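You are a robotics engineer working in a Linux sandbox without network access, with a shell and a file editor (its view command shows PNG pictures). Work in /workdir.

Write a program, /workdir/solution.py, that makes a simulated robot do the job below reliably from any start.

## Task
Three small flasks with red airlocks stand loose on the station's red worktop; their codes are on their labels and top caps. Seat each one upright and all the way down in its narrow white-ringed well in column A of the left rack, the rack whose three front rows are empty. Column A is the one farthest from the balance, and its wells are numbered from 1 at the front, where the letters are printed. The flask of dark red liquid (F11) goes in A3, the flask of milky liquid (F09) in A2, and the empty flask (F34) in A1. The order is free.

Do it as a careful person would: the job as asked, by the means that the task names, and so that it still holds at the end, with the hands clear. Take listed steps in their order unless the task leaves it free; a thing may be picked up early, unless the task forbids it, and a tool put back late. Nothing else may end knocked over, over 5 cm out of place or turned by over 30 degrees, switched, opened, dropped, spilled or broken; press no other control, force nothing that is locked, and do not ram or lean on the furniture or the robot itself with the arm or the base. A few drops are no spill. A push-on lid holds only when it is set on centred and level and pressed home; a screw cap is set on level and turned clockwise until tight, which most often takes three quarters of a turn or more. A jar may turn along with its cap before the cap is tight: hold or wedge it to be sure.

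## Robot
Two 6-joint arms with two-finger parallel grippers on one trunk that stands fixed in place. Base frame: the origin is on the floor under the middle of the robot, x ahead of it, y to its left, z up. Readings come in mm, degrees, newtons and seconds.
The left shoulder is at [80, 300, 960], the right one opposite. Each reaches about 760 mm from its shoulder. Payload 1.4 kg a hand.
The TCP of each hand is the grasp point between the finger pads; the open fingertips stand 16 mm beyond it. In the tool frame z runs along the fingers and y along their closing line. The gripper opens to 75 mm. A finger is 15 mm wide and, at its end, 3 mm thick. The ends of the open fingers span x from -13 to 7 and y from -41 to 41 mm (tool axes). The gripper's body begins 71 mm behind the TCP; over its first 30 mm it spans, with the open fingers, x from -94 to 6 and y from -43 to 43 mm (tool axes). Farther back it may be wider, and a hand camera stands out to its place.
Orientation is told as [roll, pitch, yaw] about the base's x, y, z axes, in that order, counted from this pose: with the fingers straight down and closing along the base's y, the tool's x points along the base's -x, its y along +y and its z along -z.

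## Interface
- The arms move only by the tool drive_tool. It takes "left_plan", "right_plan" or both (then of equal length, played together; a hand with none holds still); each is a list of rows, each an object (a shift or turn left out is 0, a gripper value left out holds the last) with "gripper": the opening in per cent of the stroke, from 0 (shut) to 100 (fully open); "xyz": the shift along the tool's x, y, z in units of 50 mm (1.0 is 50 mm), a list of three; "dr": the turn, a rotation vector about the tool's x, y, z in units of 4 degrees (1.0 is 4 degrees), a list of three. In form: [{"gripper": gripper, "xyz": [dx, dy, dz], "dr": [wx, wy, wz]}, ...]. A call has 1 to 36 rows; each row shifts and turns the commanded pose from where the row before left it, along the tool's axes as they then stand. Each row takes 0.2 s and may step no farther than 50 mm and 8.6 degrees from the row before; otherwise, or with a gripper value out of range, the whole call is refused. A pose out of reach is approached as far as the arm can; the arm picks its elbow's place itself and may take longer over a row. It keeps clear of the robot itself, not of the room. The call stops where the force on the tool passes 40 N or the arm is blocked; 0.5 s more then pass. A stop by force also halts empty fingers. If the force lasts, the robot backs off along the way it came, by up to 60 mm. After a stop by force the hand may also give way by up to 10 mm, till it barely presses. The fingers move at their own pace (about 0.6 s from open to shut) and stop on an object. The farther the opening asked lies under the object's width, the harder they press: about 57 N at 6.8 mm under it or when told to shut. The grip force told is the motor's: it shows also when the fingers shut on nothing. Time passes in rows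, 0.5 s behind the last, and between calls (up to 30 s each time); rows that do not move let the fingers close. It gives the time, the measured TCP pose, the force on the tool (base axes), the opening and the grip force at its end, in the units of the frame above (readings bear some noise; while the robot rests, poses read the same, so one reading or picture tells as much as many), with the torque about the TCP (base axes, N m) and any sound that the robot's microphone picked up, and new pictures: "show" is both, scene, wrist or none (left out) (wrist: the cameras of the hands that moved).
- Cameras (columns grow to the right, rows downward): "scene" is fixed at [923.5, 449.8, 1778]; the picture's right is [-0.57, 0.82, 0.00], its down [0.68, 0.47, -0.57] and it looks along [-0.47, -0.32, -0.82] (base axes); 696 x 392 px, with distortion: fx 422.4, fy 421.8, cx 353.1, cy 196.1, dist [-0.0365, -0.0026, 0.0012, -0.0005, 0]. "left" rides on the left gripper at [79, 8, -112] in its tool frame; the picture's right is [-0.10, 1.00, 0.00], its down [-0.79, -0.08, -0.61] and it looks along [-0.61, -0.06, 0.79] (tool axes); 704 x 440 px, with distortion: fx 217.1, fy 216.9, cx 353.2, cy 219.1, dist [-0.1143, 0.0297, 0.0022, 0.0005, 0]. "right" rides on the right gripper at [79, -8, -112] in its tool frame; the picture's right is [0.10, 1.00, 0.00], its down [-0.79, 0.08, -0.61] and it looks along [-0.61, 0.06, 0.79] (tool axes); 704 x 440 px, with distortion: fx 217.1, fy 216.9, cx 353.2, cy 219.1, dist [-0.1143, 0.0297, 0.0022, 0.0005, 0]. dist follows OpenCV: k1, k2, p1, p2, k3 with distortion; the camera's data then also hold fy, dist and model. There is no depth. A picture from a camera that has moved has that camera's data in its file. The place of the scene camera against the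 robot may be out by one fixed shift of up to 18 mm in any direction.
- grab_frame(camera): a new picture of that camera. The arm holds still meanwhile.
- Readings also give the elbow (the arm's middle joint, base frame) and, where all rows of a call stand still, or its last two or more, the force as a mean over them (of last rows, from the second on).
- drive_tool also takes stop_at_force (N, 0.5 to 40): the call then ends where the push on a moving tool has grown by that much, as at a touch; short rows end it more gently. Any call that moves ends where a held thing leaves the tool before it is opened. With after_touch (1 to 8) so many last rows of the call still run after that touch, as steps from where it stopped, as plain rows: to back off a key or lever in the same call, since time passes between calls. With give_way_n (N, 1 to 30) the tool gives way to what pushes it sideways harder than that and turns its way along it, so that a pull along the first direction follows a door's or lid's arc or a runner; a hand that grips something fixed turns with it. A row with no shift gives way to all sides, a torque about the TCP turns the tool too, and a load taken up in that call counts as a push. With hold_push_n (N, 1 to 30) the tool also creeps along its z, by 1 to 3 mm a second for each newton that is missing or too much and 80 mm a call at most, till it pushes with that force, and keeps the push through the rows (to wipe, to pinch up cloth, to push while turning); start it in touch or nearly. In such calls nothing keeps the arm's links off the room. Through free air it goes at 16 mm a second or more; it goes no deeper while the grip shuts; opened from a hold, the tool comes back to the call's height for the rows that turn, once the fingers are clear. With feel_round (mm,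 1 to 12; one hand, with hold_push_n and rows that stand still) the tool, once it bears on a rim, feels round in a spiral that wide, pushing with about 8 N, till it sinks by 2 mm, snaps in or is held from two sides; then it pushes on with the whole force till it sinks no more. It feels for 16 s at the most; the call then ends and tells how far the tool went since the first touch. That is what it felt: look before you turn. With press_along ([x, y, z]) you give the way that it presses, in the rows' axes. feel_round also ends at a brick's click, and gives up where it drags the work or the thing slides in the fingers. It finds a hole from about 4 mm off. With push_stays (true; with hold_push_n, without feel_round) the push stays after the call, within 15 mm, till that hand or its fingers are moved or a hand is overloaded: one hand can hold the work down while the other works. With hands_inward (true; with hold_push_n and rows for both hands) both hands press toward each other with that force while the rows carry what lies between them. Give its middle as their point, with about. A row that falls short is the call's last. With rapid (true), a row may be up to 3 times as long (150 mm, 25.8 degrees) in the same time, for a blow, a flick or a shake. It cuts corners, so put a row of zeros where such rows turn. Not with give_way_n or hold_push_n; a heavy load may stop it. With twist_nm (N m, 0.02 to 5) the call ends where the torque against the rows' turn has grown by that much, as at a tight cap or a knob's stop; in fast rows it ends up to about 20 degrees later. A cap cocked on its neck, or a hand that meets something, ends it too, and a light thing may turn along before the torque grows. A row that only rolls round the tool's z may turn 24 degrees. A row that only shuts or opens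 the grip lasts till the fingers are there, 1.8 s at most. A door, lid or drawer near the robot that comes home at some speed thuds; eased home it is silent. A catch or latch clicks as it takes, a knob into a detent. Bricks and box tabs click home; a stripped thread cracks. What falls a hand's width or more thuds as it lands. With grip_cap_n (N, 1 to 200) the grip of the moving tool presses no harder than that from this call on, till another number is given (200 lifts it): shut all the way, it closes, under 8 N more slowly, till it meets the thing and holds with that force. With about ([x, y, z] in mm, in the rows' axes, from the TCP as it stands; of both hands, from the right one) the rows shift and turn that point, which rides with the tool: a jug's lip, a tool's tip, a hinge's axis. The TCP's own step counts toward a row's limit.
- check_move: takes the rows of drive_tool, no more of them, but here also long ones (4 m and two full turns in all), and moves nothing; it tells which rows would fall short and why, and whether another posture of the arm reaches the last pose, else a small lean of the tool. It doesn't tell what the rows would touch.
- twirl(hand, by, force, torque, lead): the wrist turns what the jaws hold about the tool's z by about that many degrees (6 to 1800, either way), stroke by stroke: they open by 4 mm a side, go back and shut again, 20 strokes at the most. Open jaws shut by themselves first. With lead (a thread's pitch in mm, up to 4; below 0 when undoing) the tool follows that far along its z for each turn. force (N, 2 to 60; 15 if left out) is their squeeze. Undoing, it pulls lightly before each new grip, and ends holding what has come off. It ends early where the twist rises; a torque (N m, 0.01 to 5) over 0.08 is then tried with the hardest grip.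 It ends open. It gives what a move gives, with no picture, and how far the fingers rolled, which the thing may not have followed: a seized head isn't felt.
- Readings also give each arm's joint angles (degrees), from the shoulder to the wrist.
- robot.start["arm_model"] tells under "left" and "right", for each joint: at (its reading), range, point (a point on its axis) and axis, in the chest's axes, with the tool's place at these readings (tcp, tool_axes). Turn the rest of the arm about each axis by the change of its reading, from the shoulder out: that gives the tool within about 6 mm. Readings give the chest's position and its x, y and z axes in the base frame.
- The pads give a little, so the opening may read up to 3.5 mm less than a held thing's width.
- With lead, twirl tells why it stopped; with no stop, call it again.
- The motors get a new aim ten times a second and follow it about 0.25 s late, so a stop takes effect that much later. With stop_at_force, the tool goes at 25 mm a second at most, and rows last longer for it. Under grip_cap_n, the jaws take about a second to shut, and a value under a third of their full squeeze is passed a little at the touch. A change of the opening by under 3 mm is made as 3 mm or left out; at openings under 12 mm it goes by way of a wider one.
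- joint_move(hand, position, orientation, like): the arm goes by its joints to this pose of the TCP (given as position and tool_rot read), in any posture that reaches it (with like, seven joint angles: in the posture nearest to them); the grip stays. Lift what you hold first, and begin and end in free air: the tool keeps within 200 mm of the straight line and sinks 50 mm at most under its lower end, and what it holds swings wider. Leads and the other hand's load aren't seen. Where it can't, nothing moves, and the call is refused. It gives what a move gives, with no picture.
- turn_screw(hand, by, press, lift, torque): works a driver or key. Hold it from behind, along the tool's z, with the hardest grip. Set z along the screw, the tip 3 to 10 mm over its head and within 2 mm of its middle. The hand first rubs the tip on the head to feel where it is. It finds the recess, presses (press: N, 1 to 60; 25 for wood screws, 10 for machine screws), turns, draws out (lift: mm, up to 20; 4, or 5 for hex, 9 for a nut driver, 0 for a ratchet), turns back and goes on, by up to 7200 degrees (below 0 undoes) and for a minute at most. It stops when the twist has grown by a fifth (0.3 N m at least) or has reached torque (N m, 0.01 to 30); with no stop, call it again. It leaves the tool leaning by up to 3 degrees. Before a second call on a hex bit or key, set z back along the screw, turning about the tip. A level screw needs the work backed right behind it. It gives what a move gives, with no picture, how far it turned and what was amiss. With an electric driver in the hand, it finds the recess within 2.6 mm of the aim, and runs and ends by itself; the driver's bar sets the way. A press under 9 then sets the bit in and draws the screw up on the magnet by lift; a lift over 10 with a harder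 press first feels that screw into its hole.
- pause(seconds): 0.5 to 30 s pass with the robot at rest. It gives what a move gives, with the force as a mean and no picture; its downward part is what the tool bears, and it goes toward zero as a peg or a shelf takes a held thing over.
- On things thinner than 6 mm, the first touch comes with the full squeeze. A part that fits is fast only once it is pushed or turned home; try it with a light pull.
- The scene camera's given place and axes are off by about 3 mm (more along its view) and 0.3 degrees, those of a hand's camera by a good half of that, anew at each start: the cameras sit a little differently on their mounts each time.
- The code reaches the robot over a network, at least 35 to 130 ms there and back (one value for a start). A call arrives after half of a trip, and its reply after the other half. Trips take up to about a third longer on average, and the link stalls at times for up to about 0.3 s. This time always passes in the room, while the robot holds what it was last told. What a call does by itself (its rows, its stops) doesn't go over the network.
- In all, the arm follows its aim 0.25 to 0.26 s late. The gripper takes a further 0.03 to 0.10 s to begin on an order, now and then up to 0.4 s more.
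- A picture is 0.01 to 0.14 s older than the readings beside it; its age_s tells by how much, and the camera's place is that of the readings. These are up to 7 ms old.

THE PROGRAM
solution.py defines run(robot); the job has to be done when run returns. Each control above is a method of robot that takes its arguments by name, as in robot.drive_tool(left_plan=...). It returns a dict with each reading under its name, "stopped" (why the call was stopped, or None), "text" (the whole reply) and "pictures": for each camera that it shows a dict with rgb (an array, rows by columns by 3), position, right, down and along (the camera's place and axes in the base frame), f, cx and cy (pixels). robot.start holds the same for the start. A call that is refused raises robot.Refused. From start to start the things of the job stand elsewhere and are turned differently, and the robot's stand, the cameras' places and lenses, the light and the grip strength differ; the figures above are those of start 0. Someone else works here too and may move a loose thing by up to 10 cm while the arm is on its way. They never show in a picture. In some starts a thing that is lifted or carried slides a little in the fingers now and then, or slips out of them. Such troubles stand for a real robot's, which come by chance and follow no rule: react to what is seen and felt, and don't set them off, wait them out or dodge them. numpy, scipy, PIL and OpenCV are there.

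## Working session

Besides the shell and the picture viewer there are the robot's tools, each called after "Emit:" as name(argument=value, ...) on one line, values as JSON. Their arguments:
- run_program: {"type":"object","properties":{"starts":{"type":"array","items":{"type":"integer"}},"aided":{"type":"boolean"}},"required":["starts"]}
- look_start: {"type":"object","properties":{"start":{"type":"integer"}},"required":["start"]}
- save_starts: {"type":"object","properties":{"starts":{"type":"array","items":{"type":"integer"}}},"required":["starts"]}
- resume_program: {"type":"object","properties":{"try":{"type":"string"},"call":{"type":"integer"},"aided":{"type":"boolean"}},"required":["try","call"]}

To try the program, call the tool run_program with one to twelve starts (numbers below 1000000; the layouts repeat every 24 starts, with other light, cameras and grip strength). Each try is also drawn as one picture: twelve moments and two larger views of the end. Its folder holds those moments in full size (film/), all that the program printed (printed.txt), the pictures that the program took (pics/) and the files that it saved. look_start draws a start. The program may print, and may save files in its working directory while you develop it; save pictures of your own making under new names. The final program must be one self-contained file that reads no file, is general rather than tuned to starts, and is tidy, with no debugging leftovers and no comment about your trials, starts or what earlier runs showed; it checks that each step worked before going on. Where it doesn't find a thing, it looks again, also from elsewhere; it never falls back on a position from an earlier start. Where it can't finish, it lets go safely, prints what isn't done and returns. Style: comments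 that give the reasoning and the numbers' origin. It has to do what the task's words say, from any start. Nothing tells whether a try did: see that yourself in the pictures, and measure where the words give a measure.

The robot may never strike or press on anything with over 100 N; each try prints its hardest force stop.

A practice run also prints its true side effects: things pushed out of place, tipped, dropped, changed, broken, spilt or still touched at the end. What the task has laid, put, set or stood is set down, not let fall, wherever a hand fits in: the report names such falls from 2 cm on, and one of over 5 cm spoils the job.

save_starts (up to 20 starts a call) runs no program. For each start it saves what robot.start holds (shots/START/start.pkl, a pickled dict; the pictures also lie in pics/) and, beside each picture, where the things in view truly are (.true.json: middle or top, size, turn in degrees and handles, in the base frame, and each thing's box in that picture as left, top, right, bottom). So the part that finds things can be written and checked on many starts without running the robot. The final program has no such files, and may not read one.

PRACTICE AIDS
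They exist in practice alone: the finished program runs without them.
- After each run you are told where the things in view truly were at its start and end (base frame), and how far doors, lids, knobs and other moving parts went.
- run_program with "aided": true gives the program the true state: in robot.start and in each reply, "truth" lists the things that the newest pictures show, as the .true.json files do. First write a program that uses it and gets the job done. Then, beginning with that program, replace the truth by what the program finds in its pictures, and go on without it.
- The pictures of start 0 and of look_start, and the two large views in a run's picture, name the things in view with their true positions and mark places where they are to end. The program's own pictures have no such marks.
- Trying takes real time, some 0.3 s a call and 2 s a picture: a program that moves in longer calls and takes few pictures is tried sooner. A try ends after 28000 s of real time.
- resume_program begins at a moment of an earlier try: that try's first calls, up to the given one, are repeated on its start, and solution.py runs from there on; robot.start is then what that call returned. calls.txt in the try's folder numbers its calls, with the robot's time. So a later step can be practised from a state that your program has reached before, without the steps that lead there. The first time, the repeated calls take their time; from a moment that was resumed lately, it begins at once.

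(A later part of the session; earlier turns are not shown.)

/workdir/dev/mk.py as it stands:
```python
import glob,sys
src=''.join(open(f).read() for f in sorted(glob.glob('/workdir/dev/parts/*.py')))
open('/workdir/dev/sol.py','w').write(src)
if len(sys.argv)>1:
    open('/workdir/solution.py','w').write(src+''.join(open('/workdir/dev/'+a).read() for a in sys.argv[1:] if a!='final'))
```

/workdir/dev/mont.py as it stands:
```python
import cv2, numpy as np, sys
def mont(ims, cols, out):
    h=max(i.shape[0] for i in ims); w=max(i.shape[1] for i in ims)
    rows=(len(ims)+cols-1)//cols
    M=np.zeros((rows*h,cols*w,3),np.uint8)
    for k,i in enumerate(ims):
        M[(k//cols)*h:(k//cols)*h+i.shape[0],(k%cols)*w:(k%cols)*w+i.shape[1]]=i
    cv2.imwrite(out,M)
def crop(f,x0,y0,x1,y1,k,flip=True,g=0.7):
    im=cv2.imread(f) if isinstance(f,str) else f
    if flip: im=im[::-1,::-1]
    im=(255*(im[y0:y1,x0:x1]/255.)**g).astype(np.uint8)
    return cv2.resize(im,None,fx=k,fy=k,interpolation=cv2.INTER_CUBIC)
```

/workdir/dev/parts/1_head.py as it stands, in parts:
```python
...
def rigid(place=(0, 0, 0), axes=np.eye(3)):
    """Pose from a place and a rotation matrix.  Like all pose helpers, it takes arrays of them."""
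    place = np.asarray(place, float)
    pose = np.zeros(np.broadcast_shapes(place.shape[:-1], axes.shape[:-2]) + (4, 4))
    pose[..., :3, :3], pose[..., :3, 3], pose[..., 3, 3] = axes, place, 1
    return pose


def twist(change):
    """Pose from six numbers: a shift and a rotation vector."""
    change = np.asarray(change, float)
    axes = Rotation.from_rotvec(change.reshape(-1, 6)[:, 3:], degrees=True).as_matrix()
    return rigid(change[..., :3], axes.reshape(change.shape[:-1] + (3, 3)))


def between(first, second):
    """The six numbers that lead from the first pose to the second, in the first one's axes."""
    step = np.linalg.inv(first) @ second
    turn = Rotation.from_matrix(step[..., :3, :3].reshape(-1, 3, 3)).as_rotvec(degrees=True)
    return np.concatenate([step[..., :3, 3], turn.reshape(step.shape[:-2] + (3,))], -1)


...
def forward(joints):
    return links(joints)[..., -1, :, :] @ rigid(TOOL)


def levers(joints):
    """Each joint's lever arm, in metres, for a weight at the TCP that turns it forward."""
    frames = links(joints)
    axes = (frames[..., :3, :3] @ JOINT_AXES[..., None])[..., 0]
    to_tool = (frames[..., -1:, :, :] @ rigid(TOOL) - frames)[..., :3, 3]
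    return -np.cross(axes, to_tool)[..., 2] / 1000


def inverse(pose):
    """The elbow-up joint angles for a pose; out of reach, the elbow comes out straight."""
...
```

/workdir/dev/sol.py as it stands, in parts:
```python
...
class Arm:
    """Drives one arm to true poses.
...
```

```bash
cd /workdir; ls runs/010_start0; cut -c1-230 runs/010_start0/dbg.txt | head -150
```

```text
calls.txt
dbg.txt
film
film.png
log.pkl
pics
printed.txt
solution.py
  1 r t2 start n5 at [ 395.  -303.3  996.3] h0 p90.4 miss [-1.  -0.4  2.2] e [-0.1 -0.1 -0.4  0.6 -0.   0.1] trim [0. 0. 0. 0. 0. 0.] w75.0
  2 r t4 start n12 at [ 318.6 -301.1 1199.7] h-0 p48.0 miss [-1.4  1.1 -0.3] e [ 0.  -0.3  0.3 -0.  -0.3 -0. ] trim [0. 0. 0. 0. 0. 0.] w75.0
  3 l t6 start n5 at [306.3 299.5 993.6] h-0 p90.0 miss [-0.5 -0.6 -0.5] e [-0.1  0.2 -0.   0.1  0.1  0.1] trim [0. 0. 0. 0. 0. 0.] w75.0
  4 l t9 start n12 at [ 320.3  301.9 1199.8] h0 p47.8 miss [ 0.3  1.8 -0.2] e [ 0.3 -0.2  0.4 -0.4 -0.1 -0. ] trim [0. 0. 0. 0. 0. 0.] w75.0
  5 l t10 start n2 at [ 320.8  299.2 1200.6] h-0 p48.1 miss [ 0.8 -0.8  0.6] e [-0.1  0.4 -0.5  0.3  0.1 -0.2] trim [0. 0. 0. 0. 0. 0.] w75.0
  6 l t11 start n1 at [ 320.8  299.2 1200.6] h-0 p48.1 miss [ 0.8 -0.8  0.6] e [-0.1  0.4 -0.5  0.3  0.1 -0.2] trim [0. 0. 0. 0. 0. 0.] w75.0
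      TRUE [-181.2   41.6  859.5] [-261.1  -97.5  859.5] [-284.9 -268.   859.5]
      plan_route [[-152.0, 153.0, 1196.0, -44.0, 49.0], [-153.0, 153.0, 1198.0, -44.0, 49.0], [-153.0, 152.0, 1200.0, -44.0, 48.0]]
  7 l t13 survey/travel n2 at [-153.1  152.7 1198.4] h-44 p48.1 miss [-0.3  0.2 -1.6] e [-0.3 -0.3  0.6 -0.3 -0.5  0. ] trim [ 0.1 -0.2  0.3 -0.2 -0.   0.1] w75.0
  8 l t13 survey n1 at [-152.9  152.9 1198.9] h-44 p47.9 miss [-0.3  0.5 -1.2] e [-0.2 -0.4  0.7 -0.4 -0.4  0.1] trim [ 0.1 -0.2  0.3 -0.2 -0.   0.1] w75.0
      TRUE [-181.2   41.6  859.5] [-261.1  -97.5  859.5] [-284.9 -268.   859.5]
      rack n500 innov [ 0.7 -1.1  0.7  0.2  0.   0. ] sd [1.  1.5 1.9 0.2 0.2 0.1]
      plan_route [[-228.0, 143.0, 1142.0, -57.0, 42.0], [-275.0, 135.0, 1151.0, -68.0, 43.0], [-293.0, 170.0, 1180.0, -75.0, 48.0]]
  9 l t16 survey/travel n11 at [-292.7  169.6 1178.2] h-75 p48.3 miss [ 0.6 -0.3 -1.5] e [ 0.  -0.   0.4 -0.2  0.  -0.3] trim [ 0.2 -0.  -0.1  0.1  0.2  0.1] w75.0
 10 l t17 survey n1 at [-292.7  169.6 1178.2] h-75 p48.3 miss [ 0.6 -0.3 -1.5] e [ 0.  -0.   0.4 -0.2  0.  -0.3] trim [ 0.2 -0.  -0.1  0.1  0.2  0.1] w75.0
      TRUE [-181.2   41.6  859.5] [-261.1  -97.5  859.5] [-284.9 -268.   859.5]
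      rack n444 innov [ 2.6  4.4  1.9 -0.4 -0.2  0.6] sd [1.3 2.2 2.3 0.2 0.1 0.2]
      plan_route [[-251.0, 129.0, 1115.0, -75.0, 38.0], [-80.0, -2.0, 1124.0, -75.0, 17.0], [-12.0, -27.0, 1198.0, -93.0, 29.0]]
 11 l t22 survey/travel n19 at [ -17.2  -20.1 1191.3] h-93 p28.8 miss [-1.9  1.   3.2] e [ 0.3 -4.6  8.6 -5.   0.2 -0. ] trim [ 0.2 -0.  -0.3  0.2  0.2  0.3] w75.0
 12 l t23 survey n1 at [ -17.   -20.5 1187.8] h-93 p29.4 miss [-1.6  1.2 -0.4] e [ 0.3 -3.2  6.5 -3.4  0.1  0.1] trim [ 0.2 -0.  -0.3  0.2  0.2  0.3] w75.0
      TRUE [-181.2   41.6  859.5] [-261.1  -97.5  859.5]
      rack n261 innov [ 4.2 -3.4  7.7  0.6  0.2 -0.8] sd [1.  1.6 1.4 0.3 0.2 0.1]
      spot_flasks [([-264.0, -104.0, 860.0], [55.0, 50.0, 66.0]), ([-284.0, -268.0, 860.0], [13.0, 55.0, 63.0]), ([-184.0, 44.0, 860.0], [43.0, 52.0, 0.0])]
      body_colour [0.5799999833106995, 0.7300000190734863]
      body_colour [-0.41999998688697815, 0.33000001311302185]
      body_colour [0.47999998927116394, 0.4699999988079071]
      plan_route [[-69.0, -17.0, 1203.0, -84.0, 28.0], [-252.0, -153.0, 1182.0, -78.0, 30.0], [-307.0, -229.0, 1118.0, -60.0, 25.0]]
 13 l t28 take/travel n18 at [-306.6 -232.3 1115.7] h-60 p26.1 miss [ 2.8 -1.7 -1.8] e [ 0.1  2.  -3.5  2.7  0.5  0.3] trim [ 0.   1.9 -3.   2.2  0.1  0.2] w75.0
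 14 l t29 take n1 at [-306.8 -232.3 1115.8] h-60 p26.1 miss [ 2.7 -1.8 -1.7] e [ 0.1  2.  -3.5  2.6  0.6  0.3] trim [ 0.   1.9 -3.   2.2  0.1  0.2] w75.0
      TRUE [-284.9 -268.   859.5] [-261.1  -97.5  859.5] [-181.2   41.6  859.5]
      rack n183 innov [-4.1  8.1  5.6 -0.1  0.3  1. ] sd [1.3 1.7 2.5 0.3 0.2 0.1]
      spot_flasks [([-290.0, -268.0, 860.0], [59.0])]
      measure_flask [-284.1 -273.7  857.2] change [ 5.9 -5.7 -2.8 -0.   0.  -0. ] share 0.45
 15 l t31 take n5 at [-294.6 -254.6 1060.8] h-60 p25.1 miss [ 0.8  0.5 -1.4] e [-0.1  0.4 -0.5  0.4 -0.5 -0. ] trim [-0.1  0.7 -0.9  0.7 -0.2  0. ] w75.0
 16 l t32 take n1 at [-295.2 -255.3 1059.7] h-60 p25.3 miss [ 1.  -0.4 -2.4] e [ 0.   0.5 -0.4  0.3  0.1 -0. ] trim [-0.1  0.5 -0.6  0.4  0.1  0. ] w75.0
 17 l t32 take n1 at [-295.  -255.2 1059.7] h-60 p25.3 miss [ 1.1 -0.1 -2.4] e [ 0.   0.5 -0.5  0.4 -0.1 -0.1] trim [-0.1  0.2 -0.3  0.2  0.1  0. ] w75.0
 18 l t33 take n1 at [-295.4 -254.8 1059.2] h-60 p25.4 miss [ 0.5 -0.3 -3. ] e [ 0.1  0.3 -0.1  0.2  0.4  0.1] trim [-0.1 -0.2 -0.  -0.   0.1  0.1] w75.0
 19 l t34 take n1 at [-296.5 -254.8 1059.6] h-60 p25.0 miss [-0.  -1.3 -2.5] e [-0.2  0.2  0.3 -0.4 -0.2  0. ] trim [-0.2 -0.3  0.  -0.1 -0.1  0.1] w75.0
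 20 l t35 take n1 at [-294.4 -254.3 1062. ] h-60 p25.2 miss [ 0.6  0.8 -0.1] e [ 0.1  0.2 -0.5  0.5  0.   0. ] trim [-0.1 -0.4 -0.1  0.1 -0.   0.1] w75.0
 21 l t36 take n1 at [-294.5 -254.3 1062.5] h-60 p25.1 miss [0.5 0.7 0.3] e [ 0.1  0.2 -0.5  0.5 -0.2  0. ] trim [-0.1 -0.4 -0.1  0.1 -0.   0.1] w75.0
      TRUE [-284.9 -268.   859.5] [-261.1  -97.5  859.5] [-181.2   41.6  859.5]
      rack n118 innov [ 2.6 -1.3 -3.1  0.6 -0.   0.3] sd [1.3 2.2 3.  0.3 0.2 0.2]
      measure_flask [-283.8 -270.3  858.1] change [ 0.3  3.4  0.9 -0.  -0.  -0. ] share 0.51
 22 l t37 take n5 at [-284.1 -269.4 1017. ] h-60 p24.7 miss [-0.9  0.2  6.5] e [ 0.  -0.7 -0.1  0.3  0.2 -0.1] trim [-0.1 -0.6  0.2 -0.2  0.1  0.1] w75.0
 23 l t38 take n1 at [-283.1 -269.3 1013. ] h-60 p24.7 miss [-0.5  1.1  2.5] e [-0.  -0.4  0.2 -0.1 -0.3  0.1] trim [-0.1 -0.2  0.2 -0.3 -0.1  0.2] w75.0
 24 l t39 take n1 at [-283.7 -269.9 1011.3] h-60 p24.9 miss [-0.2  0.3  0.7] e [-0.  -0.2  0.2 -0.1 -0.1 -0.2] trim [-0.1  0.1  0.1 -0.3  0.1  0.1] w75.0
 25 l t40 take n1 at [-283.6 -269.9 1011.3] h-60 p24.9 miss [-0.2  0.4  0.7] e [ 0.  -0.2  0.2 -0.1 -0.1 -0.1] trim [-0.1  0.1  0.1 -0.3  0.1  0.1] w75.0
      TRUE [-284.9 -268.   859.5] [-261.1  -97.5  859.5] [-181.2   41.6  859.5]
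      rack n83 innov [ 1.  -0.3 -5.4  0.8 -0.1  0.2] sd [1.7 3.6 3.8 0.7 0.2 0.3]
      measure_flask [-285.5 -269.7  859.1] change [-1.7  0.6  1.1  0.  -0.   0. ] share 0.47
 26 l t41 take n2 at [-286.1 -270.7 1012.1] h-60 p24.8 miss [ 0.6 -1.   0.4] e [-0.   0.1 -0.1 -0.3  0.1  0.3] trim [-0.1  0.1  0.  -0.2  0.1  0.2] w75.0
 27 l t42 take n2 at [-287.2 -270.6 1012.5] h-60 p24.8 miss [ 0.  -1.9  0.9] e [-0.2  0.1 -0.3 -0.  -0.2  0.3] trim [-0.1  0.1  0.  -0.2  0.1  0.2] w42.8
 28 l t43 take n1 at [-285.5 -269.7  859.1] h-60 p24.8 miss [ 0.5 -1.3  0.9] e [-0.2  0.1 -0.3 -0.  -0.2  0.3] trim [-0.1  0.1  0.  -0.2  0.1  0.2] w42.8
      TRUE-model: foot [-0.5  1.1  1.4] collar [-0.6 -0.7  1.4] tilt [-0.  -0.7] foot at [-284.8 -268.7  860.5]
      rack None
 29 l t45 take n4 at [-282.3 -272.6  860.8] h-60 p24.2 miss [4.7 0.1 2.6] e [ 0.1 -0.   0.1 -1.  -0.1  0.3] trim [-0.1  0.1  0.  -0.2  0.1  0.2] w42.8
 30 l t46 take n6 at [-286.3 -266.2  892.2] h-60 p25.3 miss [-2.9 -0.3 -6.1] e [-0.3 -0.1  1.3 -0.8 -0.1  0.2] trim [-0.1  0.1  0.  -0.2  0.1  0.2] w42.8
 31 l t47 take n1 at [-286.5 -266.2  892.3] h-60 p25.3 miss [-2.9 -0.4 -6. ] e [-0.3 -0.1  1.2 -0.7 -0.2  0.1] trim [-0.1  0.1  0.  -0.2  0.1  0.2] w42.8
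      TRUE-model: foot [-1.1 -0.4 -0.8] collar [-0.2 -2.1 -0.8] tilt [ 0.9 -0.9] foot at [-287.4 -265.3  891.5]
      rack None
      plan_route [[-206.0, -174.0, 1176.0, -39.0, 25.0], [-11.0, -36.0, 1193.0, -18.0, 25.0], [177.0, -2.0, 1128.0, -33.0, 25.0]]
 32 l t54 insert/travel n26 at [175.9   2.4 972.2] h-33 p25.4 miss [-3.1  1.4 -2.3] e [ 0.2 -0.2  0.4  0.3  0.2  0.1] trim [ 0.1  0.2 -0.7  0.2  0.3  0.1] w42.8
 33 l t54 insert n1 at [178.8  -1.2 975.7] h-33 p24.6 miss [ 1.3 -0.   1.2] e [-0.1  0.1 -0.2 -0.1 -0.3 -0. ] trim [-0.1  0.3 -1.   0.   0.2  0.1] w42.8
 34 l t55 insert n1 at [178.4  -1.7 975.6] h-33 p24.6 miss [ 1.4 -0.7  1.1] e [-0.1  0.  -0.1 -0.2 -0.1  0. ] trim [-0.1  0.3 -1.   0.   0.2  0.1] w42.8
      TRUE-model: foot [-1.1 -2.   1.9] collar [-1.3 -3.3  1.9] tilt [-0.3 -0.4] foot at [176.4  -2.8 977.5]
      rack n142 innov [-1.6  1.1 -3.2 -0.1  0.1 -0.2] sd [1.1 1.5 2.6 0.4 0.2 0.1]
 35 l t56 insert n2 at [175.1  -0.2 971.3] h-33 p25.3 miss [-1.3 -1.2 -3.1] e [-0.1  0.3 -0.2  0.4 -0.1 -0.1] trim [-0.1  0.3 -1.   0.   0.2  0.1] w42.8
 36 l t57 insert n1 at [176.4   2.1 970.9] h-33 p25.3 miss [-1.4  1.5 -3.5] e [0.1 0.2 0.1 0.2 0.1 0.2] trim [ 0.   0.1 -0.8 -0.2  0.2  0.1] w42.8
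 37 l t58 insert n1 at [176.   -1.1 972.5] h-33 p25.0 miss [-0.  -1.5 -2. ] e [-0.1  0.2 -0.1  0.1  0.  -0.1] trim [-0.1 -0.  -0.9 -0.4  0.1  0. ] w42.8
 38 l t59 insert n1 at [178.3  -0.1 972.3] h-33 p24.9 miss [ 1.4  0.7 -2.1] e [ 0.1  0.3  0.1 -0.3 -0.1 -0.1] trim [-0.  -0.2 -0.8 -0.4  0.1  0.1] w42.8
 39 l t59 insert n1 at [174.4  -0.3 970.9] h-33 p25.3 miss [-1.8 -1.7 -3.5] e [-0.1  0.1  0.3  0.2  0.2  0. ] trim [-0.1 -0.3 -0.8 -0.3  0.2  0.1] w42.8
 40 l t60 insert n1 at [180.7  -0.1 979.5] h-33 p24.0 miss [3.4 2.  5. ] e [ 0.2 -0.1 -0.3 -0.5  0.   0. ] trim [-0.  -0.4 -1.  -0.3  0.   0.1] w42.8
 41 l t61 insert n1 at [174.    1.6 970.7] h-33 p25.4 miss [-3.2 -0.3 -3.8] e [-0.1 -0.2  0.8  0.1 -0.2  0.1] trim [-0.1 -0.3 -0.8 -0.1  0.   0.1] w42.8
 42 l t62 insert/lower n2 at [177.4   0.4 966. ] h-33 p25.0 miss [ 0.3  0.6 -1.5] e [ 0.1  0.2 -0.1  0.   0.2  0.2] trim [-0.  -0.2 -1.3 -0.1  0.1  0.1] w42.8
 43 l t63 insert/lower n2 at [176.2  -1.  959.2] h-33 p25.1 miss [ 0.1 -1.2 -2.2] e [-0.1  0.3 -0.1  0.  -0.2 -0.2] trim [-0.1 -0.3 -1.2 -0.1  0.  -0. ] w42.8
 44 l t64 insert/lower n2 at [175.8   0.4 954.6] h-33 p25.2 miss [-1.  -0.3 -0.9] e [ 0.1  0.2 -0.4  0.5  0.2 -0.1] trim [-0.  -0.5 -1.2 -0.1  0.1  0.1] w42.8
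 45 l t65 insert/lower n2 at [176.4  -1.2 950.1] h-33 p24.8 miss [ 0.4 -1.3  0.6] e [-0.1  0.  -0.2  0.   0.1  0.1] trim [-0.1 -0.6 -0.9 -0.5  0.   0.1] w42.8
 46 l t66 insert/lower n2 at [178.7   1.1 945.1] h-33 p24.6 miss [1.  1.8 1.7] e [ 0.1 -0.  -0.1 -0.1 -0.2  0. ] trim [ 0.  -0.6 -0.8 -0.5 -0.   0.1] w42.8
 47 l t67 insert/lower n2 at [178.8  -1.7 944.6] h-33 p23.9 miss [ 2.7 -0.5  7.2] e [-0.1 -0.4 -0.2 -0.3 -0.2  0.1] trim [-0.  -0.6 -0.8 -0.4  0.1  0. ] w42.8
 48 l t68 insert n5 at [174.2   3.8 978.5] h-33 p24.1 miss [-0.2  1.7  4.1] e [ 0.  -1.   1.3 -0.9 -0.3  0.1] trim [-0.1 -0.3 -0.8 -0.1  0.   0.1] w42.8
 49 l t69 insert n1 at [173.2   2.7 977.5] h-33 p24.7 miss [-0.4  0.3  3.1] e [ 0.1  0.1 -0.9  0.7  0.3  0.1] trim [-0.1  0.3 -1.6  0.5  0.2  0.1] w42.8
 50 l t70 insert n1 at [172.4   1.6 977.6] h-33 p24.7 miss [-0.5 -1.1  3.1] e [-0.1  0.1 -0.8  0.7 -0.   0.1] trim [-0.2  0.2 -1.1  0.1 -0.   0. ] w42.8
 51 l t71 insert n1 at [173.6   2.6 973.6] h-33 p24.9 miss [-0.1  0.3 -0.8] e [ 0.1  0.1 -0.1  0.1 -0.1 -0.2] trim [-0.1  0.2 -0.6 -0.3 -0.  -0. ] w42.8
 52 l t72 insert/lower n2 at [170.9   2.2 954.6] h-33 p26.2 miss [ -2.1  -1.4 -12.9] e [-0.3  0.8  0.6  0.  -0.3  0.1] trim [-0.2  0.1 -0.5 -0.4  0.   0.1] w42.8
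 53 l t73 insert/lower n2 at [172.3   2.3 959.2] h-33 p25.4 miss [-1.  -0.6 -2.2] e [-0.   0.7 -1.1  1.  -0.1 -0.2] trim [ 0.  -0.4 -0.8 -0.4  0.2  0. ] w42.8
 54 l t74 insert/lower n2 at [173.5   2.4 953.1] h-33 p25.1 miss [ 0.   0.1 -2.3] e [ 0.   0.2 -0.  -0.   0.1  0. ] trim [ 0.  -0.8 -0.2 -1.   0.2  0.1] w42.8
 55 l t75 insert/lower n2 at [174.6   1.9 949.4] h-33 p24.7 miss [ 1.1  0.3 -0. ] e [ 0.   0.   0.1 -0.3  0.1  0. ] trim [ 0.  -1.  -0.2 -1.   0.2  0.1] w42.8
 56 l t76 insert/lower n2 at [176.2   1.2 947.8] h-33 p24.1 miss [2.9 0.6 4.3] e [ 0.1 -0.2 -0.1 -0.5  0.1  0.1] trim [-0.  -1.  -0.2 -0.8  0.2  0.1] w42.8
 57 l t77 insert/lower n2 at [176.8   0.6 940.6] h-33 p23.8 miss [3.7 0.4 3.2] e [-0.2 -0.5  0.9 -1.5 -0.7 -0. ] trim [-0.1 -0.9 -0.2 -0.5  0.1  0.1] w42.8
 58 l t78 insert/lower n2 at [176.9   1.1 936. ] h-33 p23.8 miss [3.6 0.9 6.5] e [ 0.1 -0.4 -0.  -0.6  0.2  0. ] trim [ 0.1 -0.6 -0.8  0.4  0.5  0.1] w42.8
 59 l t80 insert n6 at [180.7  -3.4 974.6] h-33 p24.7 miss [ 1.1 -0.8  0.1] e [-0.2  0.   0.1 -0.3 -0.4 -0.2] trim [-0.1  0.2 -0.6 -0.3 -0.  -0. ] w42.8
 60 l t80 insert/lower n2 at [176.6  -0.6 952.6] h-33 p26.6 miss [ -3.8  -0.7 -14.9] e [ 0.1  0.9  0.6  0.3  0.3 -0. ] trim [-0.   0.2 -0.6 -0.2  0.3  0.1] w42.8
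 61 l t82 insert/lower n2 at [179.6  -4.3 960.9] h-33 p25.0 miss [ 0.7 -2.1 -0.5] e [-0.2  0.5 -0.8  0.4  0.1 -0. ] trim [-0.  -0.4 -1.  -0.4  0.1  0.1] w42.8
 62 l t82 insert/lower n2 at [181.4   0.3 952.6] h-33 p25.3 miss [-0.3  2.7 -2.9] e [ 0.2  0.5 -0.5  0.4 -0.   0.2] trim [ 0.  -0.6 -0.5 -0.6  0.   0.1] w42.8
 63 l t83 insert/lower n2 at [179.9  -3.  947.5] h-33 p24.9 miss [ 0.3 -0.9 -2. ] e [-0.1 -0.   0.5 -0.4 -0.1  0. ] trim [-0.1 -1.  -0.2 -0.9  0.  -0. ] w42.8
 64 l t84 insert/lower n2 at [180.4  -1.3 946.5] h-33 p24.6 miss [-0.2  0.8  3. ] e [ 0.1 -0.3  0.   0.   0.  -0.1] trim [ 0.  -0.9 -0.5 -0.6  0.1 -0. ] w42.8
 65 l t85 insert/lower n2 at [181.3  -1.8 943.9] h-33 p24.1 miss [0.8 0.9 6.4] e [-0.1 -0.7  0.2 -0.3 -0.3  0.2] trim [-0.1 -0.8 -0.5 -0.6  0.1  0. ] w42.8
 66 l t87 insert n5 at [170.2   4.3 974.1] h-33 p24.7 miss [ 0.1 -0.  -0.3] e [ 0.1 -0.2  0.4 -0.3  0.1 -0.1] trim [-0.1  0.2 -0.6 -0.3 -0.  -0. ] w42.8
 67 l t88 insert/lower n2 at [168.8   7.1 955.6] h-33 p26.2 miss [ -2.5   1.5 -11.9] e [-0.1  0.8  0.4  0.2 -0.6  0. ] trim [-0.2  0.3 -0.8 -0.1 -0.1  0. ] w42.8
 68 l t89 insert/lower n2 at [170.    4.7 956.9] h-33 p25.3 miss [-0.2  0.1 -4.5] e [ 0.   0.5 -0.1  0.2  0.1  0. ] trim [-0.1 -0.2 -1.1 -0.3  0.3 -0. ] w42.8
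 69 l t90 insert/lower n2 at [169.3   5.1 954.9] h-33 p25.2 miss [-1.   0.2 -0.5] e [ 0.   0.4 -0.9  0.9  0.1  0. ] trim [-0.1 -0.5 -1.  -0.4  0.2 -0. ] w42.8
 70 l t91 insert/lower n2 at [171.3   4.5 950.1] h-33 p24.6 miss [1.  0.7 0.6] e [ 0.1 -0.1  0.3 -0.4  0.1  0.1] trim [-0.2 -0.8 -0.5 -0.9  0.2 -0. ] w42.8
 71 l t92 insert/lower n2 at [172.5   0.1 949.9] h-33 p23.9 miss [ 4.4 -2.4  6.5] e [-0.2  0.  -0.7 -0.3 -0.  -0.1] trim [-0.2 -0.7 -0.6 -0.6  0.1 -0.1] w42.8
 72 l t94 insert n5 at [183.8  -4.  974.3] h-33 p24.7 miss [ 0.1  0.3 -0.2] e [-0.  -0.5  1.  -0.7 -0.2 -0. ] trim [-0.1  0.2 -0.6 -0.3 -0.  -0. ] w42.8
 73 l t94 insert/lower n2 at [182.3  -4.  965.7] h-33 p25.5 miss [-1.2 -0.5 -1.8] e [ 0.   0.9 -1.6  1.4  0.2 -0. ] trim [-0.1  0.5 -1.2  0.1  0.1 -0. ] w42.8
 74 l t95 insert/lower n2 at [182.7  -1.9 948.6] h-33 p26.6 miss [ -2.    1.5 -12.9] e [ 0.   1.7 -1.1  1.2 -0.4  0. ] trim [-0.1 -0.1 -0.2 -0.7  0.   0. ] w42.8
 75 l t96 insert/lower n2 at [184.   -4.5 953.2] h-33 p24.8 miss [ 0.5  0.  -2.3] e [ 0.1 -0.2  0.9 -0.8  0.2  0. ] trim [-0.1 -1.1  0.5 -1.4  0.3 -0. ] w42.8
 76 l t97 insert/lower n2 at [185.4  -4.5 949.8] h-33 p24.7 miss [1.7 0.8 0.4] e [ 0.1  0.3 -0.4 -0.   0.1  0. ] trim [-0.1 -1.  -0.1 -1.   0.1 -0. ] w42.8
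 77 l t98 insert/lower n2 at [184.7  -7.5 949.3] h-33 p23.9 miss [ 2.8 -2.1  5.8] e [-0.2 -0.5  0.2 -0.7 -0.1  0. ] trim [-0.2 -1.1  0.2 -1.   0.1 -0. ] w42.8
```

View /workdir/start0/pics/000_scene.png

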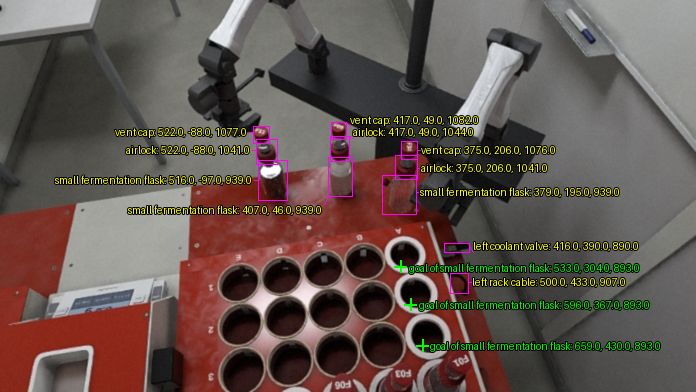

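```bash
cd /workdir; sed -n 30,36p runs/010_start0/calls.txt | cut -c1-200; cat > dev/e1.py <<'EOF'

import pickle
def run(robot):
    L=pickle.load(open('/workdir/runs/010_start0/log.pkl','rb'))[33]
    a=Arm(robot,'left')
    cmd=L['aim']+L['trim']+Arm.SLACK*L['way']-L['load']*Arm.COMPLIANCE*levers(L['aim'])
    a.command=forward(cmd); out=[]
    def go(qs,tag):
        rows=[]
        for q in qs:
            row=between(a.command,forward(q)); rows.append({"xyz": (row[:3] / 50).tolist(), "dr": (row[3:] / 4).tolist()}); a.command=a.command@twist(row)
        a.reply=robot.drive_tool(left_plan=rows)
        out.append((tag,np.array(qs[-1]),a.joints,a.reply['time_s'],np.array(a.reply['left_ft_force'])))
    # up and back: clear of the plate, elbow more bent
    P=forward(cmd); P2=rigid([-70,-15,60])@P; c2=inverse(P2)
    go(np.linspace(cmd,c2,12)[1:],'move'); go([c2],'still'); go([c2]*3,'still'); go([c2]*3,'still')
    c=c2.copy()
    for j,st in enumerate([0.06,0.15,0.15,0.12,0.1,0.1]):
        for s,n in ((1,12),(-1,24),(1,12)):
            for k in range(n):
                c=c.copy(); c[j]+=s*st; go([c],f'j{j}')
    for j in (0,1,2):
        for rows in (1,2,4,8):
            for s in (1,1,1,-1,-1,-1):
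                d=c.copy(); d[j]+=s*1.0; go(np.linspace(c,d,rows+1)[1:],f's{j}_{rows}'); c=d
    pickle.dump(out,open('e1.pkl','wb'))
EOF
python dev/mk.py e1.py
```

```text
30 46.5 s drive_tool
31 47.2 s drive_tool
32 53.6 s drive_tool
33 54.4 s drive_tool
34 55.2 s drive_tool
35 56.3 s drive_tool
36 57.1 s drive_tool
```

Emit:
resume_program(try="010_start0", call=34, aided=true)

```text
start 0: the program ran to its end; ended at 380 s after 364 calls; force stops 0; side effects: flask ra4/cap is still touched; picture: runs/011_start0/film.png
truly, at the start (base frame, mm): small fermentation flask middle [516.0, -97.0, 939.0], turned -30.0 degrees; left rack well A3 top [659.0, 430.0, 893.0], turned -45.0 degrees; small fermentation flask middle [407.0, 46.0, 939.0], turned -70.0 degrees; left rack well A2 top [596.0, 367.0, 893.0], turned -45.0 degrees; small fermentation flask middle [379.0, 195.0, 939.0], turned 19.0 degrees; left rack well A1 top [533.0, 304.0, 893.0], turned -45.0 degrees; left coolant valve middle [416.0, 390.0, 890.0], turned to 0.0 degrees (shut 0.0, open 90.0); airlock middle [375.0, 206.0, 1041.0], turned 19.0 degrees; vent cap middle [375.0, 206.0, 1076.0], turned 19.0 degrees; left rack cable middle [500.0, 433.0, 907.0]; airlock middle [522.0, -88.0, 1041.0], turned -30.0 degrees; airlock middle [417.0, 49.0, 1044.0], turned -70.0 degrees; vent cap middle [522.0, -88.0, 1077.0], turned -30.0 degrees; vent cap middle [417.0, 49.0, 1082.0], turned -70.0 degrees
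truly, at the end (base frame, mm): small fermentation flask middle [594.0, 399.0, 1114.0], turned -8.0 degrees; left rack well A3 top [659.0, 430.0, 893.0], turned -45.0 degrees; small fermentation flask middle [407.0, 46.0, 939.0], turned -70.0 degrees; left rack well A2 top [596.0, 367.0, 893.0], turned -45.0 degrees; small fermentation flask middle [379.0, 195.0, 939.0], turned 19.0 degrees; left rack well A1 top [533.0, 304.0, 893.0], turned -45.0 degrees; airlock middle [596.0, 409.0, 1216.0], turned -8.0 degrees; vent cap middle [596.0, 409.0, 1252.0], turned -8.0 degrees; vent cap middle [722.0, 492.0, 1113.0], turned 158.0 degrees; airlock middle [722.0, 492.0, 1076.0], turned 158.0 degrees; vent cap middle [785.0, 431.0, 1110.0], turned 153.0 degrees; airlock middle [785.0, 431.0, 1074.0], turned 153.0 degrees; vent cap middle [785.0, 556.0, 1111.0], turned 156.0 degrees; vent cap middle [848.0, 367.0, 1113.0], turned 154.0 degrees; airlock middle [785.0, 556.0, 1075.0], turned 156.0 degrees; vent cap middle [848.0, 493.0, 1116.0], turned 155.0 degrees
truly, parts that move: left coolant valve turns from 0 (shut) to 90 (open) degrees: 0 at the start, 0 to 0 on the way, 0 at the end; balance tare key slides from 0 (shut) to 2 (open) mm: -0 at the start, -0 to -0 on the way, -0 at the end; balance power key slides from 0 (shut) to 2 (open) mm: -0 at the start, -0 to -0 on the way, -0 at the end
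```

```bash
cd /workdir; python -c "import matplotlib; print(matplotlib.__version__)"; cat > dev/p1.py <<'EOF'
import pickle,numpy as np,sys
np.set_printoptions(precision=2,suppress=True,linewidth=200)
o=pickle.load(open(sys.argv[1],'rb'))
for t,c,q,tm,f in o[:4]: print(t,c,q-c,f)
for j in range(6):
    s=[x for x in o if x[0]==f'j{j}']
    print('J',j+1,'read-cmd',' '.join(f'{x[2][j]-x[1][j]:.2f}' for x in s))
    print('   dread   ',' '.join(f'{100*(b[2][j]-a[2][j]):4.0f}' for a,b in zip(s[:1]+s,s)))
    print('   others range',np.ptp([x[2] for x in s],axis=0))
for j in range(3):
  for r in (1,2,4,8):
    s=[x for x in o if x[0]==f's{j}_{r}']
    print(j,r,np.array([x[2][j]-x[1][j] for x in s]),'others',np.ptp([x[2] for x in s],axis=0))
EOF
python dev/p1.py runs/011_start0/e1.pkl
```

```text
move [12.19 21.23 48.36 35.79  1.2   0.66] [ 0.04  2.11  1.23  3.28 -0.24 -0.31] [12.5  3.4  5.2]
still [12.19 21.23 48.36 35.79  1.2   0.66] [ 0.03  2.06  1.42  3.24 -0.25 -0.31] [5.5 1.4 1. ]
still [12.19 21.23 48.36 35.79  1.2   0.66] [ 0.03  2.03  1.47  3.22 -0.25 -0.31] [6.7 0.9 1.2]
still [12.19 21.23 48.36 35.79  1.2   0.66] [ 0.02  2.    1.53  3.18 -0.26 -0.32] [6.5 1.9 1.1]
J 1 read-cmd 0.02 -0.03 0.10 -0.03 -0.03 -0.08 -0.11 -0.10 -0.15 -0.05 0.03 -0.02 -0.00 -0.05 0.05 0.00 -0.01 0.03 -0.00 0.04 -0.02 0.04 0.18 0.18 0.23 0.24 0.22 0.15 0.20 0.16 0.20 0.12 0.17 0.15 0.16 0.20 0.17 0.12 0.06 0.04 0.01 -0.00 -0.05 0.02 -0.04 -0.06 -0.15 -0.21
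   dread       0    1   19   -7    6    1    2    7    1   16   14    1   -4  -11    4  -11   -7   -2  -10   -2  -12    0    8   -6   -1   -5   -7  -13   -2  -10   -2  -14   -1   -8   -5   -1    3    1    0    4    3    5    1   13    0    4   -3    0
   others range [1.22 0.49 0.73 0.77 0.53 0.24]
J 2 read-cmd 1.43 1.18 1.09 0.93 0.86 0.61 0.64 0.50 0.46 1.00 0.89 0.85 0.95 1.00 1.09 1.32 1.47 1.69 1.79 1.87 1.54 1.63 1.88 1.96 2.16 2.24 2.16 1.63 1.73 1.84 1.72 1.85 2.00 2.23 2.18 1.93 1.65 1.33 1.15 1.06 0.96 0.90 0.68 0.53 0.45 0.27 0.03 0.01
   dread       0  -10    7   -1    8  -10   19    1   10   69    4   11   -5  -10   -6    8   -1    7   -5   -7  -48   -7   11   -7    6   -7  -23  -68   -5   -4  -27   -2    0    8  -21  -40  -13  -17   -3    6    6    9   -7   -1    7   -4   -9   14
   others range [0.22 2.85 1.69 1.33 0.29 0.14]
J 3 read-cmd 2.50 2.52 2.93 2.87 2.45 2.71 2.16 2.08 2.75 2.61 2.77 2.59 2.95 2.53 1.77 1.66 1.86 1.95 1.26 1.52 1.67 1.81 1.99 1.82 2.07 2.34 1.28 1.54 1.47 1.56 1.16 1.32 1.36 1.62 1.40 1.60 1.56 1.55 1.56 1.43 1.41 1.62 2.17 2.15 2.48 2.13 1.40 1.10
   dread       0   17   56    8  -26   41  -40    7   82    1   31   -3   21  -57  -90  -27    5   -6  -84   12   -0   -1    2  -32   10   12 -121   12  -22   -6  -55    1  -11   11  -37    6   11   13   16    2   13   36   70   13   48  -19  -58  -15
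   others range [0.18 1.02 4.85 1.44 0.23 0.09]
J 4 read-cmd 3.84 3.96 4.02 3.93 3.87 3.58 3.58 3.40 3.17 3.05 3.40 3.16 3.33 3.57 3.94 3.95 4.03 4.09 4.24 4.24 4.40 4.47 4.11 4.23 4.26 4.02 4.13 4.48 4.38 3.48 3.51 3.61 3.68 3.83 4.06 4.28 4.15 3.96 4.07 3.92 3.80 3.32 3.16 4.07 4.06 3.81 3.61 3.68
   dread       0   24   18    3    6  -17   12   -6  -11    0   47  -13    6   11   26  -12   -4   -6    4  -12    4   -4  -49   -0   -8  -36   -0   22  -22 -101  -10   -2   -5    4   11   10   -1   -6   23   -4    0  -36   -3  103   10  -12   -9   19
   others range [0.3  0.21 1.18 2.46 0.23 0.18]
J 5 read-cmd -0.21 -0.31 -0.41 -0.42 -0.08 -0.15 -0.25 -0.34 -0.44 -0.16 -0.27 -0.37 -0.20 -0.10 0.04 0.14 -0.25 -0.12 0.03 0.17 0.18 0.07 0.18 0.28 0.32 0.06 0.30 0.40 0.38 0.39 0.30 0.46 0.31 0.41 0.36 0.43 0.36 0.25 0.16 0.06 -0.04 -0.15 -0.31 -0.41 -0.44 0.11 0.02 -0.04
   dread       0    0    0    9   44    4    0    1   -0   39   -1    0    7    0    4    0  -49    3    6    4  -10  -21    1    0   -6  -36   14    0  -12   -8  -20    6  -25    0  -15   -3    3   -1    1    0   -0   -1   -5    0    7   65    1    3
   others range [0.24 0.21 0.52 0.53 1.75 0.08]
J 6 read-cmd -0.17 -0.27 -0.37 -0.47 -0.57 -0.39 -0.49 -0.57 -0.21 -0.32 -0.42 -0.52 -0.42 -0.32 -0.22 -0.14 -0.05 0.07 0.17 -0.02 0.11 0.21 0.30 0.40 0.24 0.34 0.47 0.28 0.34 0.44 0.54 0.64 0.22 0.26 0.36 0.46 0.36 0.26 0.16 0.06 -0.04 -0.08 -0.15 -0.25 -0.37 -0.46 -0.54 -0.35
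   dread       0    0    0    0    0   28    0    2   46   -1    1    0    0    0    0   -3   -1    2    0  -29    3    0   -1    0  -26    0    3  -30   -4    0    0   -0  -52   -6    0    0    0    0    0    0    0    5    3    0   -2    1    3   29
   others range [0.24 0.23 0.96 0.87 0.59 1.42]
0 1 [-0.16 -0.12 -0.04  0.23  0.22  0.04] others [2.92 0.23 0.52 0.22 0.21 0.05]
0 2 [-0.09 -0.14 -0.2  -0.07  0.05 -0.08] others [2.88 0.21 0.3  0.19 0.33 0.07]
0 4 [-0.32 -0.2  -0.18 -0.19  0.   -0.06] others [2.88 0.13 0.48 0.7  0.41 0.2 ]
0 8 [-0.22 -0.26 -0.19  0.19  0.09  0.06] others [2.75 0.11 0.37 0.28 0.25 0.05]
1 1 [0.25 0.77 0.51 1.39 2.31 2.91] others [0.13 2.26 2.33 1.53 0.2  0.09]
1 2 [1.82 0.88 0.7  1.9  2.2  2.46] others [0.21 1.44 0.95 0.43 0.2  0.11]
1 4 [1.14 0.27 0.24 1.43 2.4  2.16] others [0.1  1.29 0.66 0.53 0.12 0.07]
1 8 [0.79 0.1  1.19 1.99 2.39 2.37] others [0.11 2.4  1.55 0.77 0.15 0.03]
2 1 [1.34 1.33 1.87 1.72 2.37 1.86] others [0.13 0.61 3.01 0.53 0.14 0.04]
2 2 [2.04 1.39 1.5  2.1  2.42 1.97] others [0.16 0.16 2.54 0.51 0.2  0.09]
2 4 [1.94 1.66 1.72 2.   2.3  2.45] others [0.16 0.1  2.27 0.38 0.14 0.05]
2 8 [1.67 2.1  2.25 1.82 2.38 2.26] others [0.14 0.2  3.   0.77 0.21 0.06]Traceback (most recent call last):
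  File "<string>", line 1, in <module>
    import matplotlib; print(matplotlib.__version__)
    ^^^^^^^^^^^^^^^^^
ModuleNotFoundError: No module named 'matplotlib'
```

```bash
cd /workdir/dev; cat showlog.py draw.py; python showlog.py ../runs/010_start0/log.pkl a.png 24 27 30 33
```

```text
import sys,pickle,cv2,numpy as np
sys.path.insert(0,'dev')
from mont import *
L=pickle.load(open(sys.argv[1],'rb')); ims=[]
idx=[int(a) for a in sys.argv[3:]]
k=0
for i,e in enumerate(L):
    for cam,p in e['r'].get('pictures',{}).items():
        if cam=='scene': continue
        if e['tag']=='start': continue
        if not idx or k in idx:
            im=np.ascontiguousarray(p['rgb'][::-1,::-1,::-1]); im=(255*(im/255.)**.8).astype(np.uint8)
            cv2.putText(im,f'{k} {i} {cam} {e["tag"]}',(5,15),0,.5,(0,255,255),1); ims.append(im)
        k+=1
mont(ims,2,sys.argv[2])
from sol import *
from mont import mont
def pic(v,k=1,g=.7):
    im=(255*(np.clip(v.rgb[...,::-1],0,255)/255.)**g).astype(np.uint8); return cv2.resize(im,None,fx=k,fy=k,interpolation=cv2.INTER_CUBIC)
def dots(im,u,k,col):
    for p in u:
        x,y=int((p[0]+.5)*k),int((p[1]+.5)*k)
        if 0<=x<im.shape[1] and 0<=y<im.shape[0]: im[y,x]=col
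def rings(v,k=2,im=None):
    im=pic(v,k) if im is None else im; u,ok=v.project(ring_edges(v.eye)[0]); dots(im,u[ok],k,(0,255,0)); return im
def flip(im): return np.ascontiguousarray(im[::-1,::-1])Traceback (most recent call last):
  File "/workdir/dev/showlog.py", line 15, in <module>
    mont(ims,2,sys.argv[2])
    ~~~~^^^^^^^^^^^^^^^^^^^
  File "/workdir/dev/mont.py", line 3, in mont
    h=max(i.shape[0] for i in ims); w=max(i.shape[1] for i in ims)
ValueError: max() iterable argument is empty
```

View /workdir/dev/a.png

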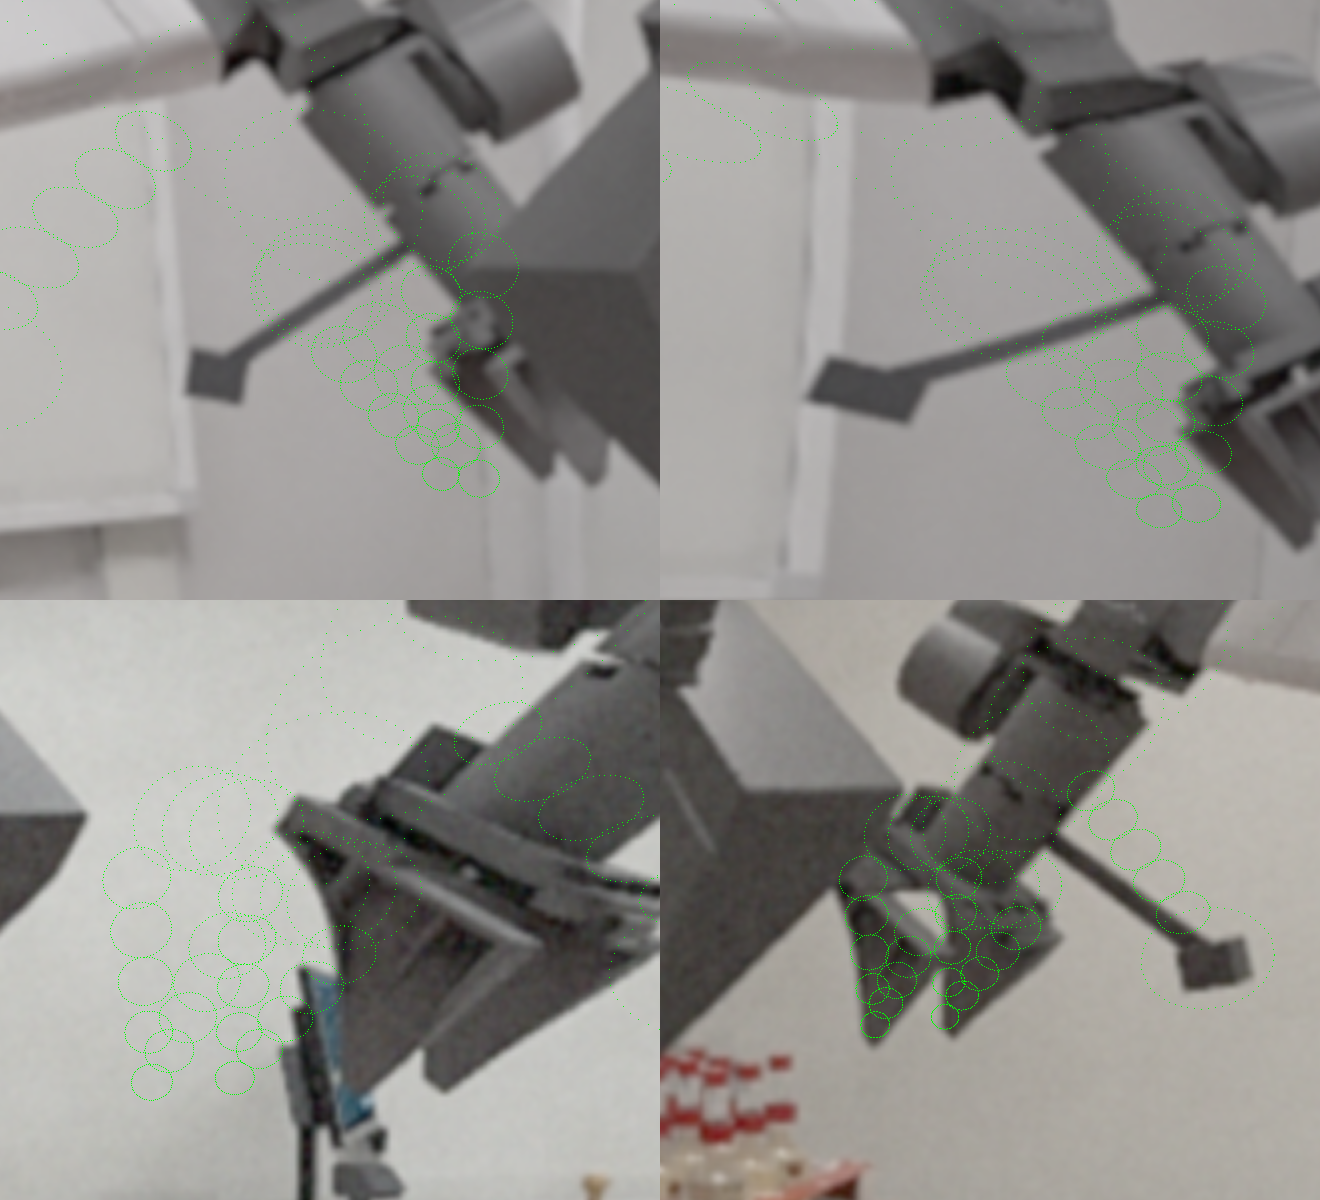

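```bash
cd /workdir/dev; python showlog.py ../runs/010_start0/log.pkl a.png 5 6 7 8
```

```text
(no output)
```

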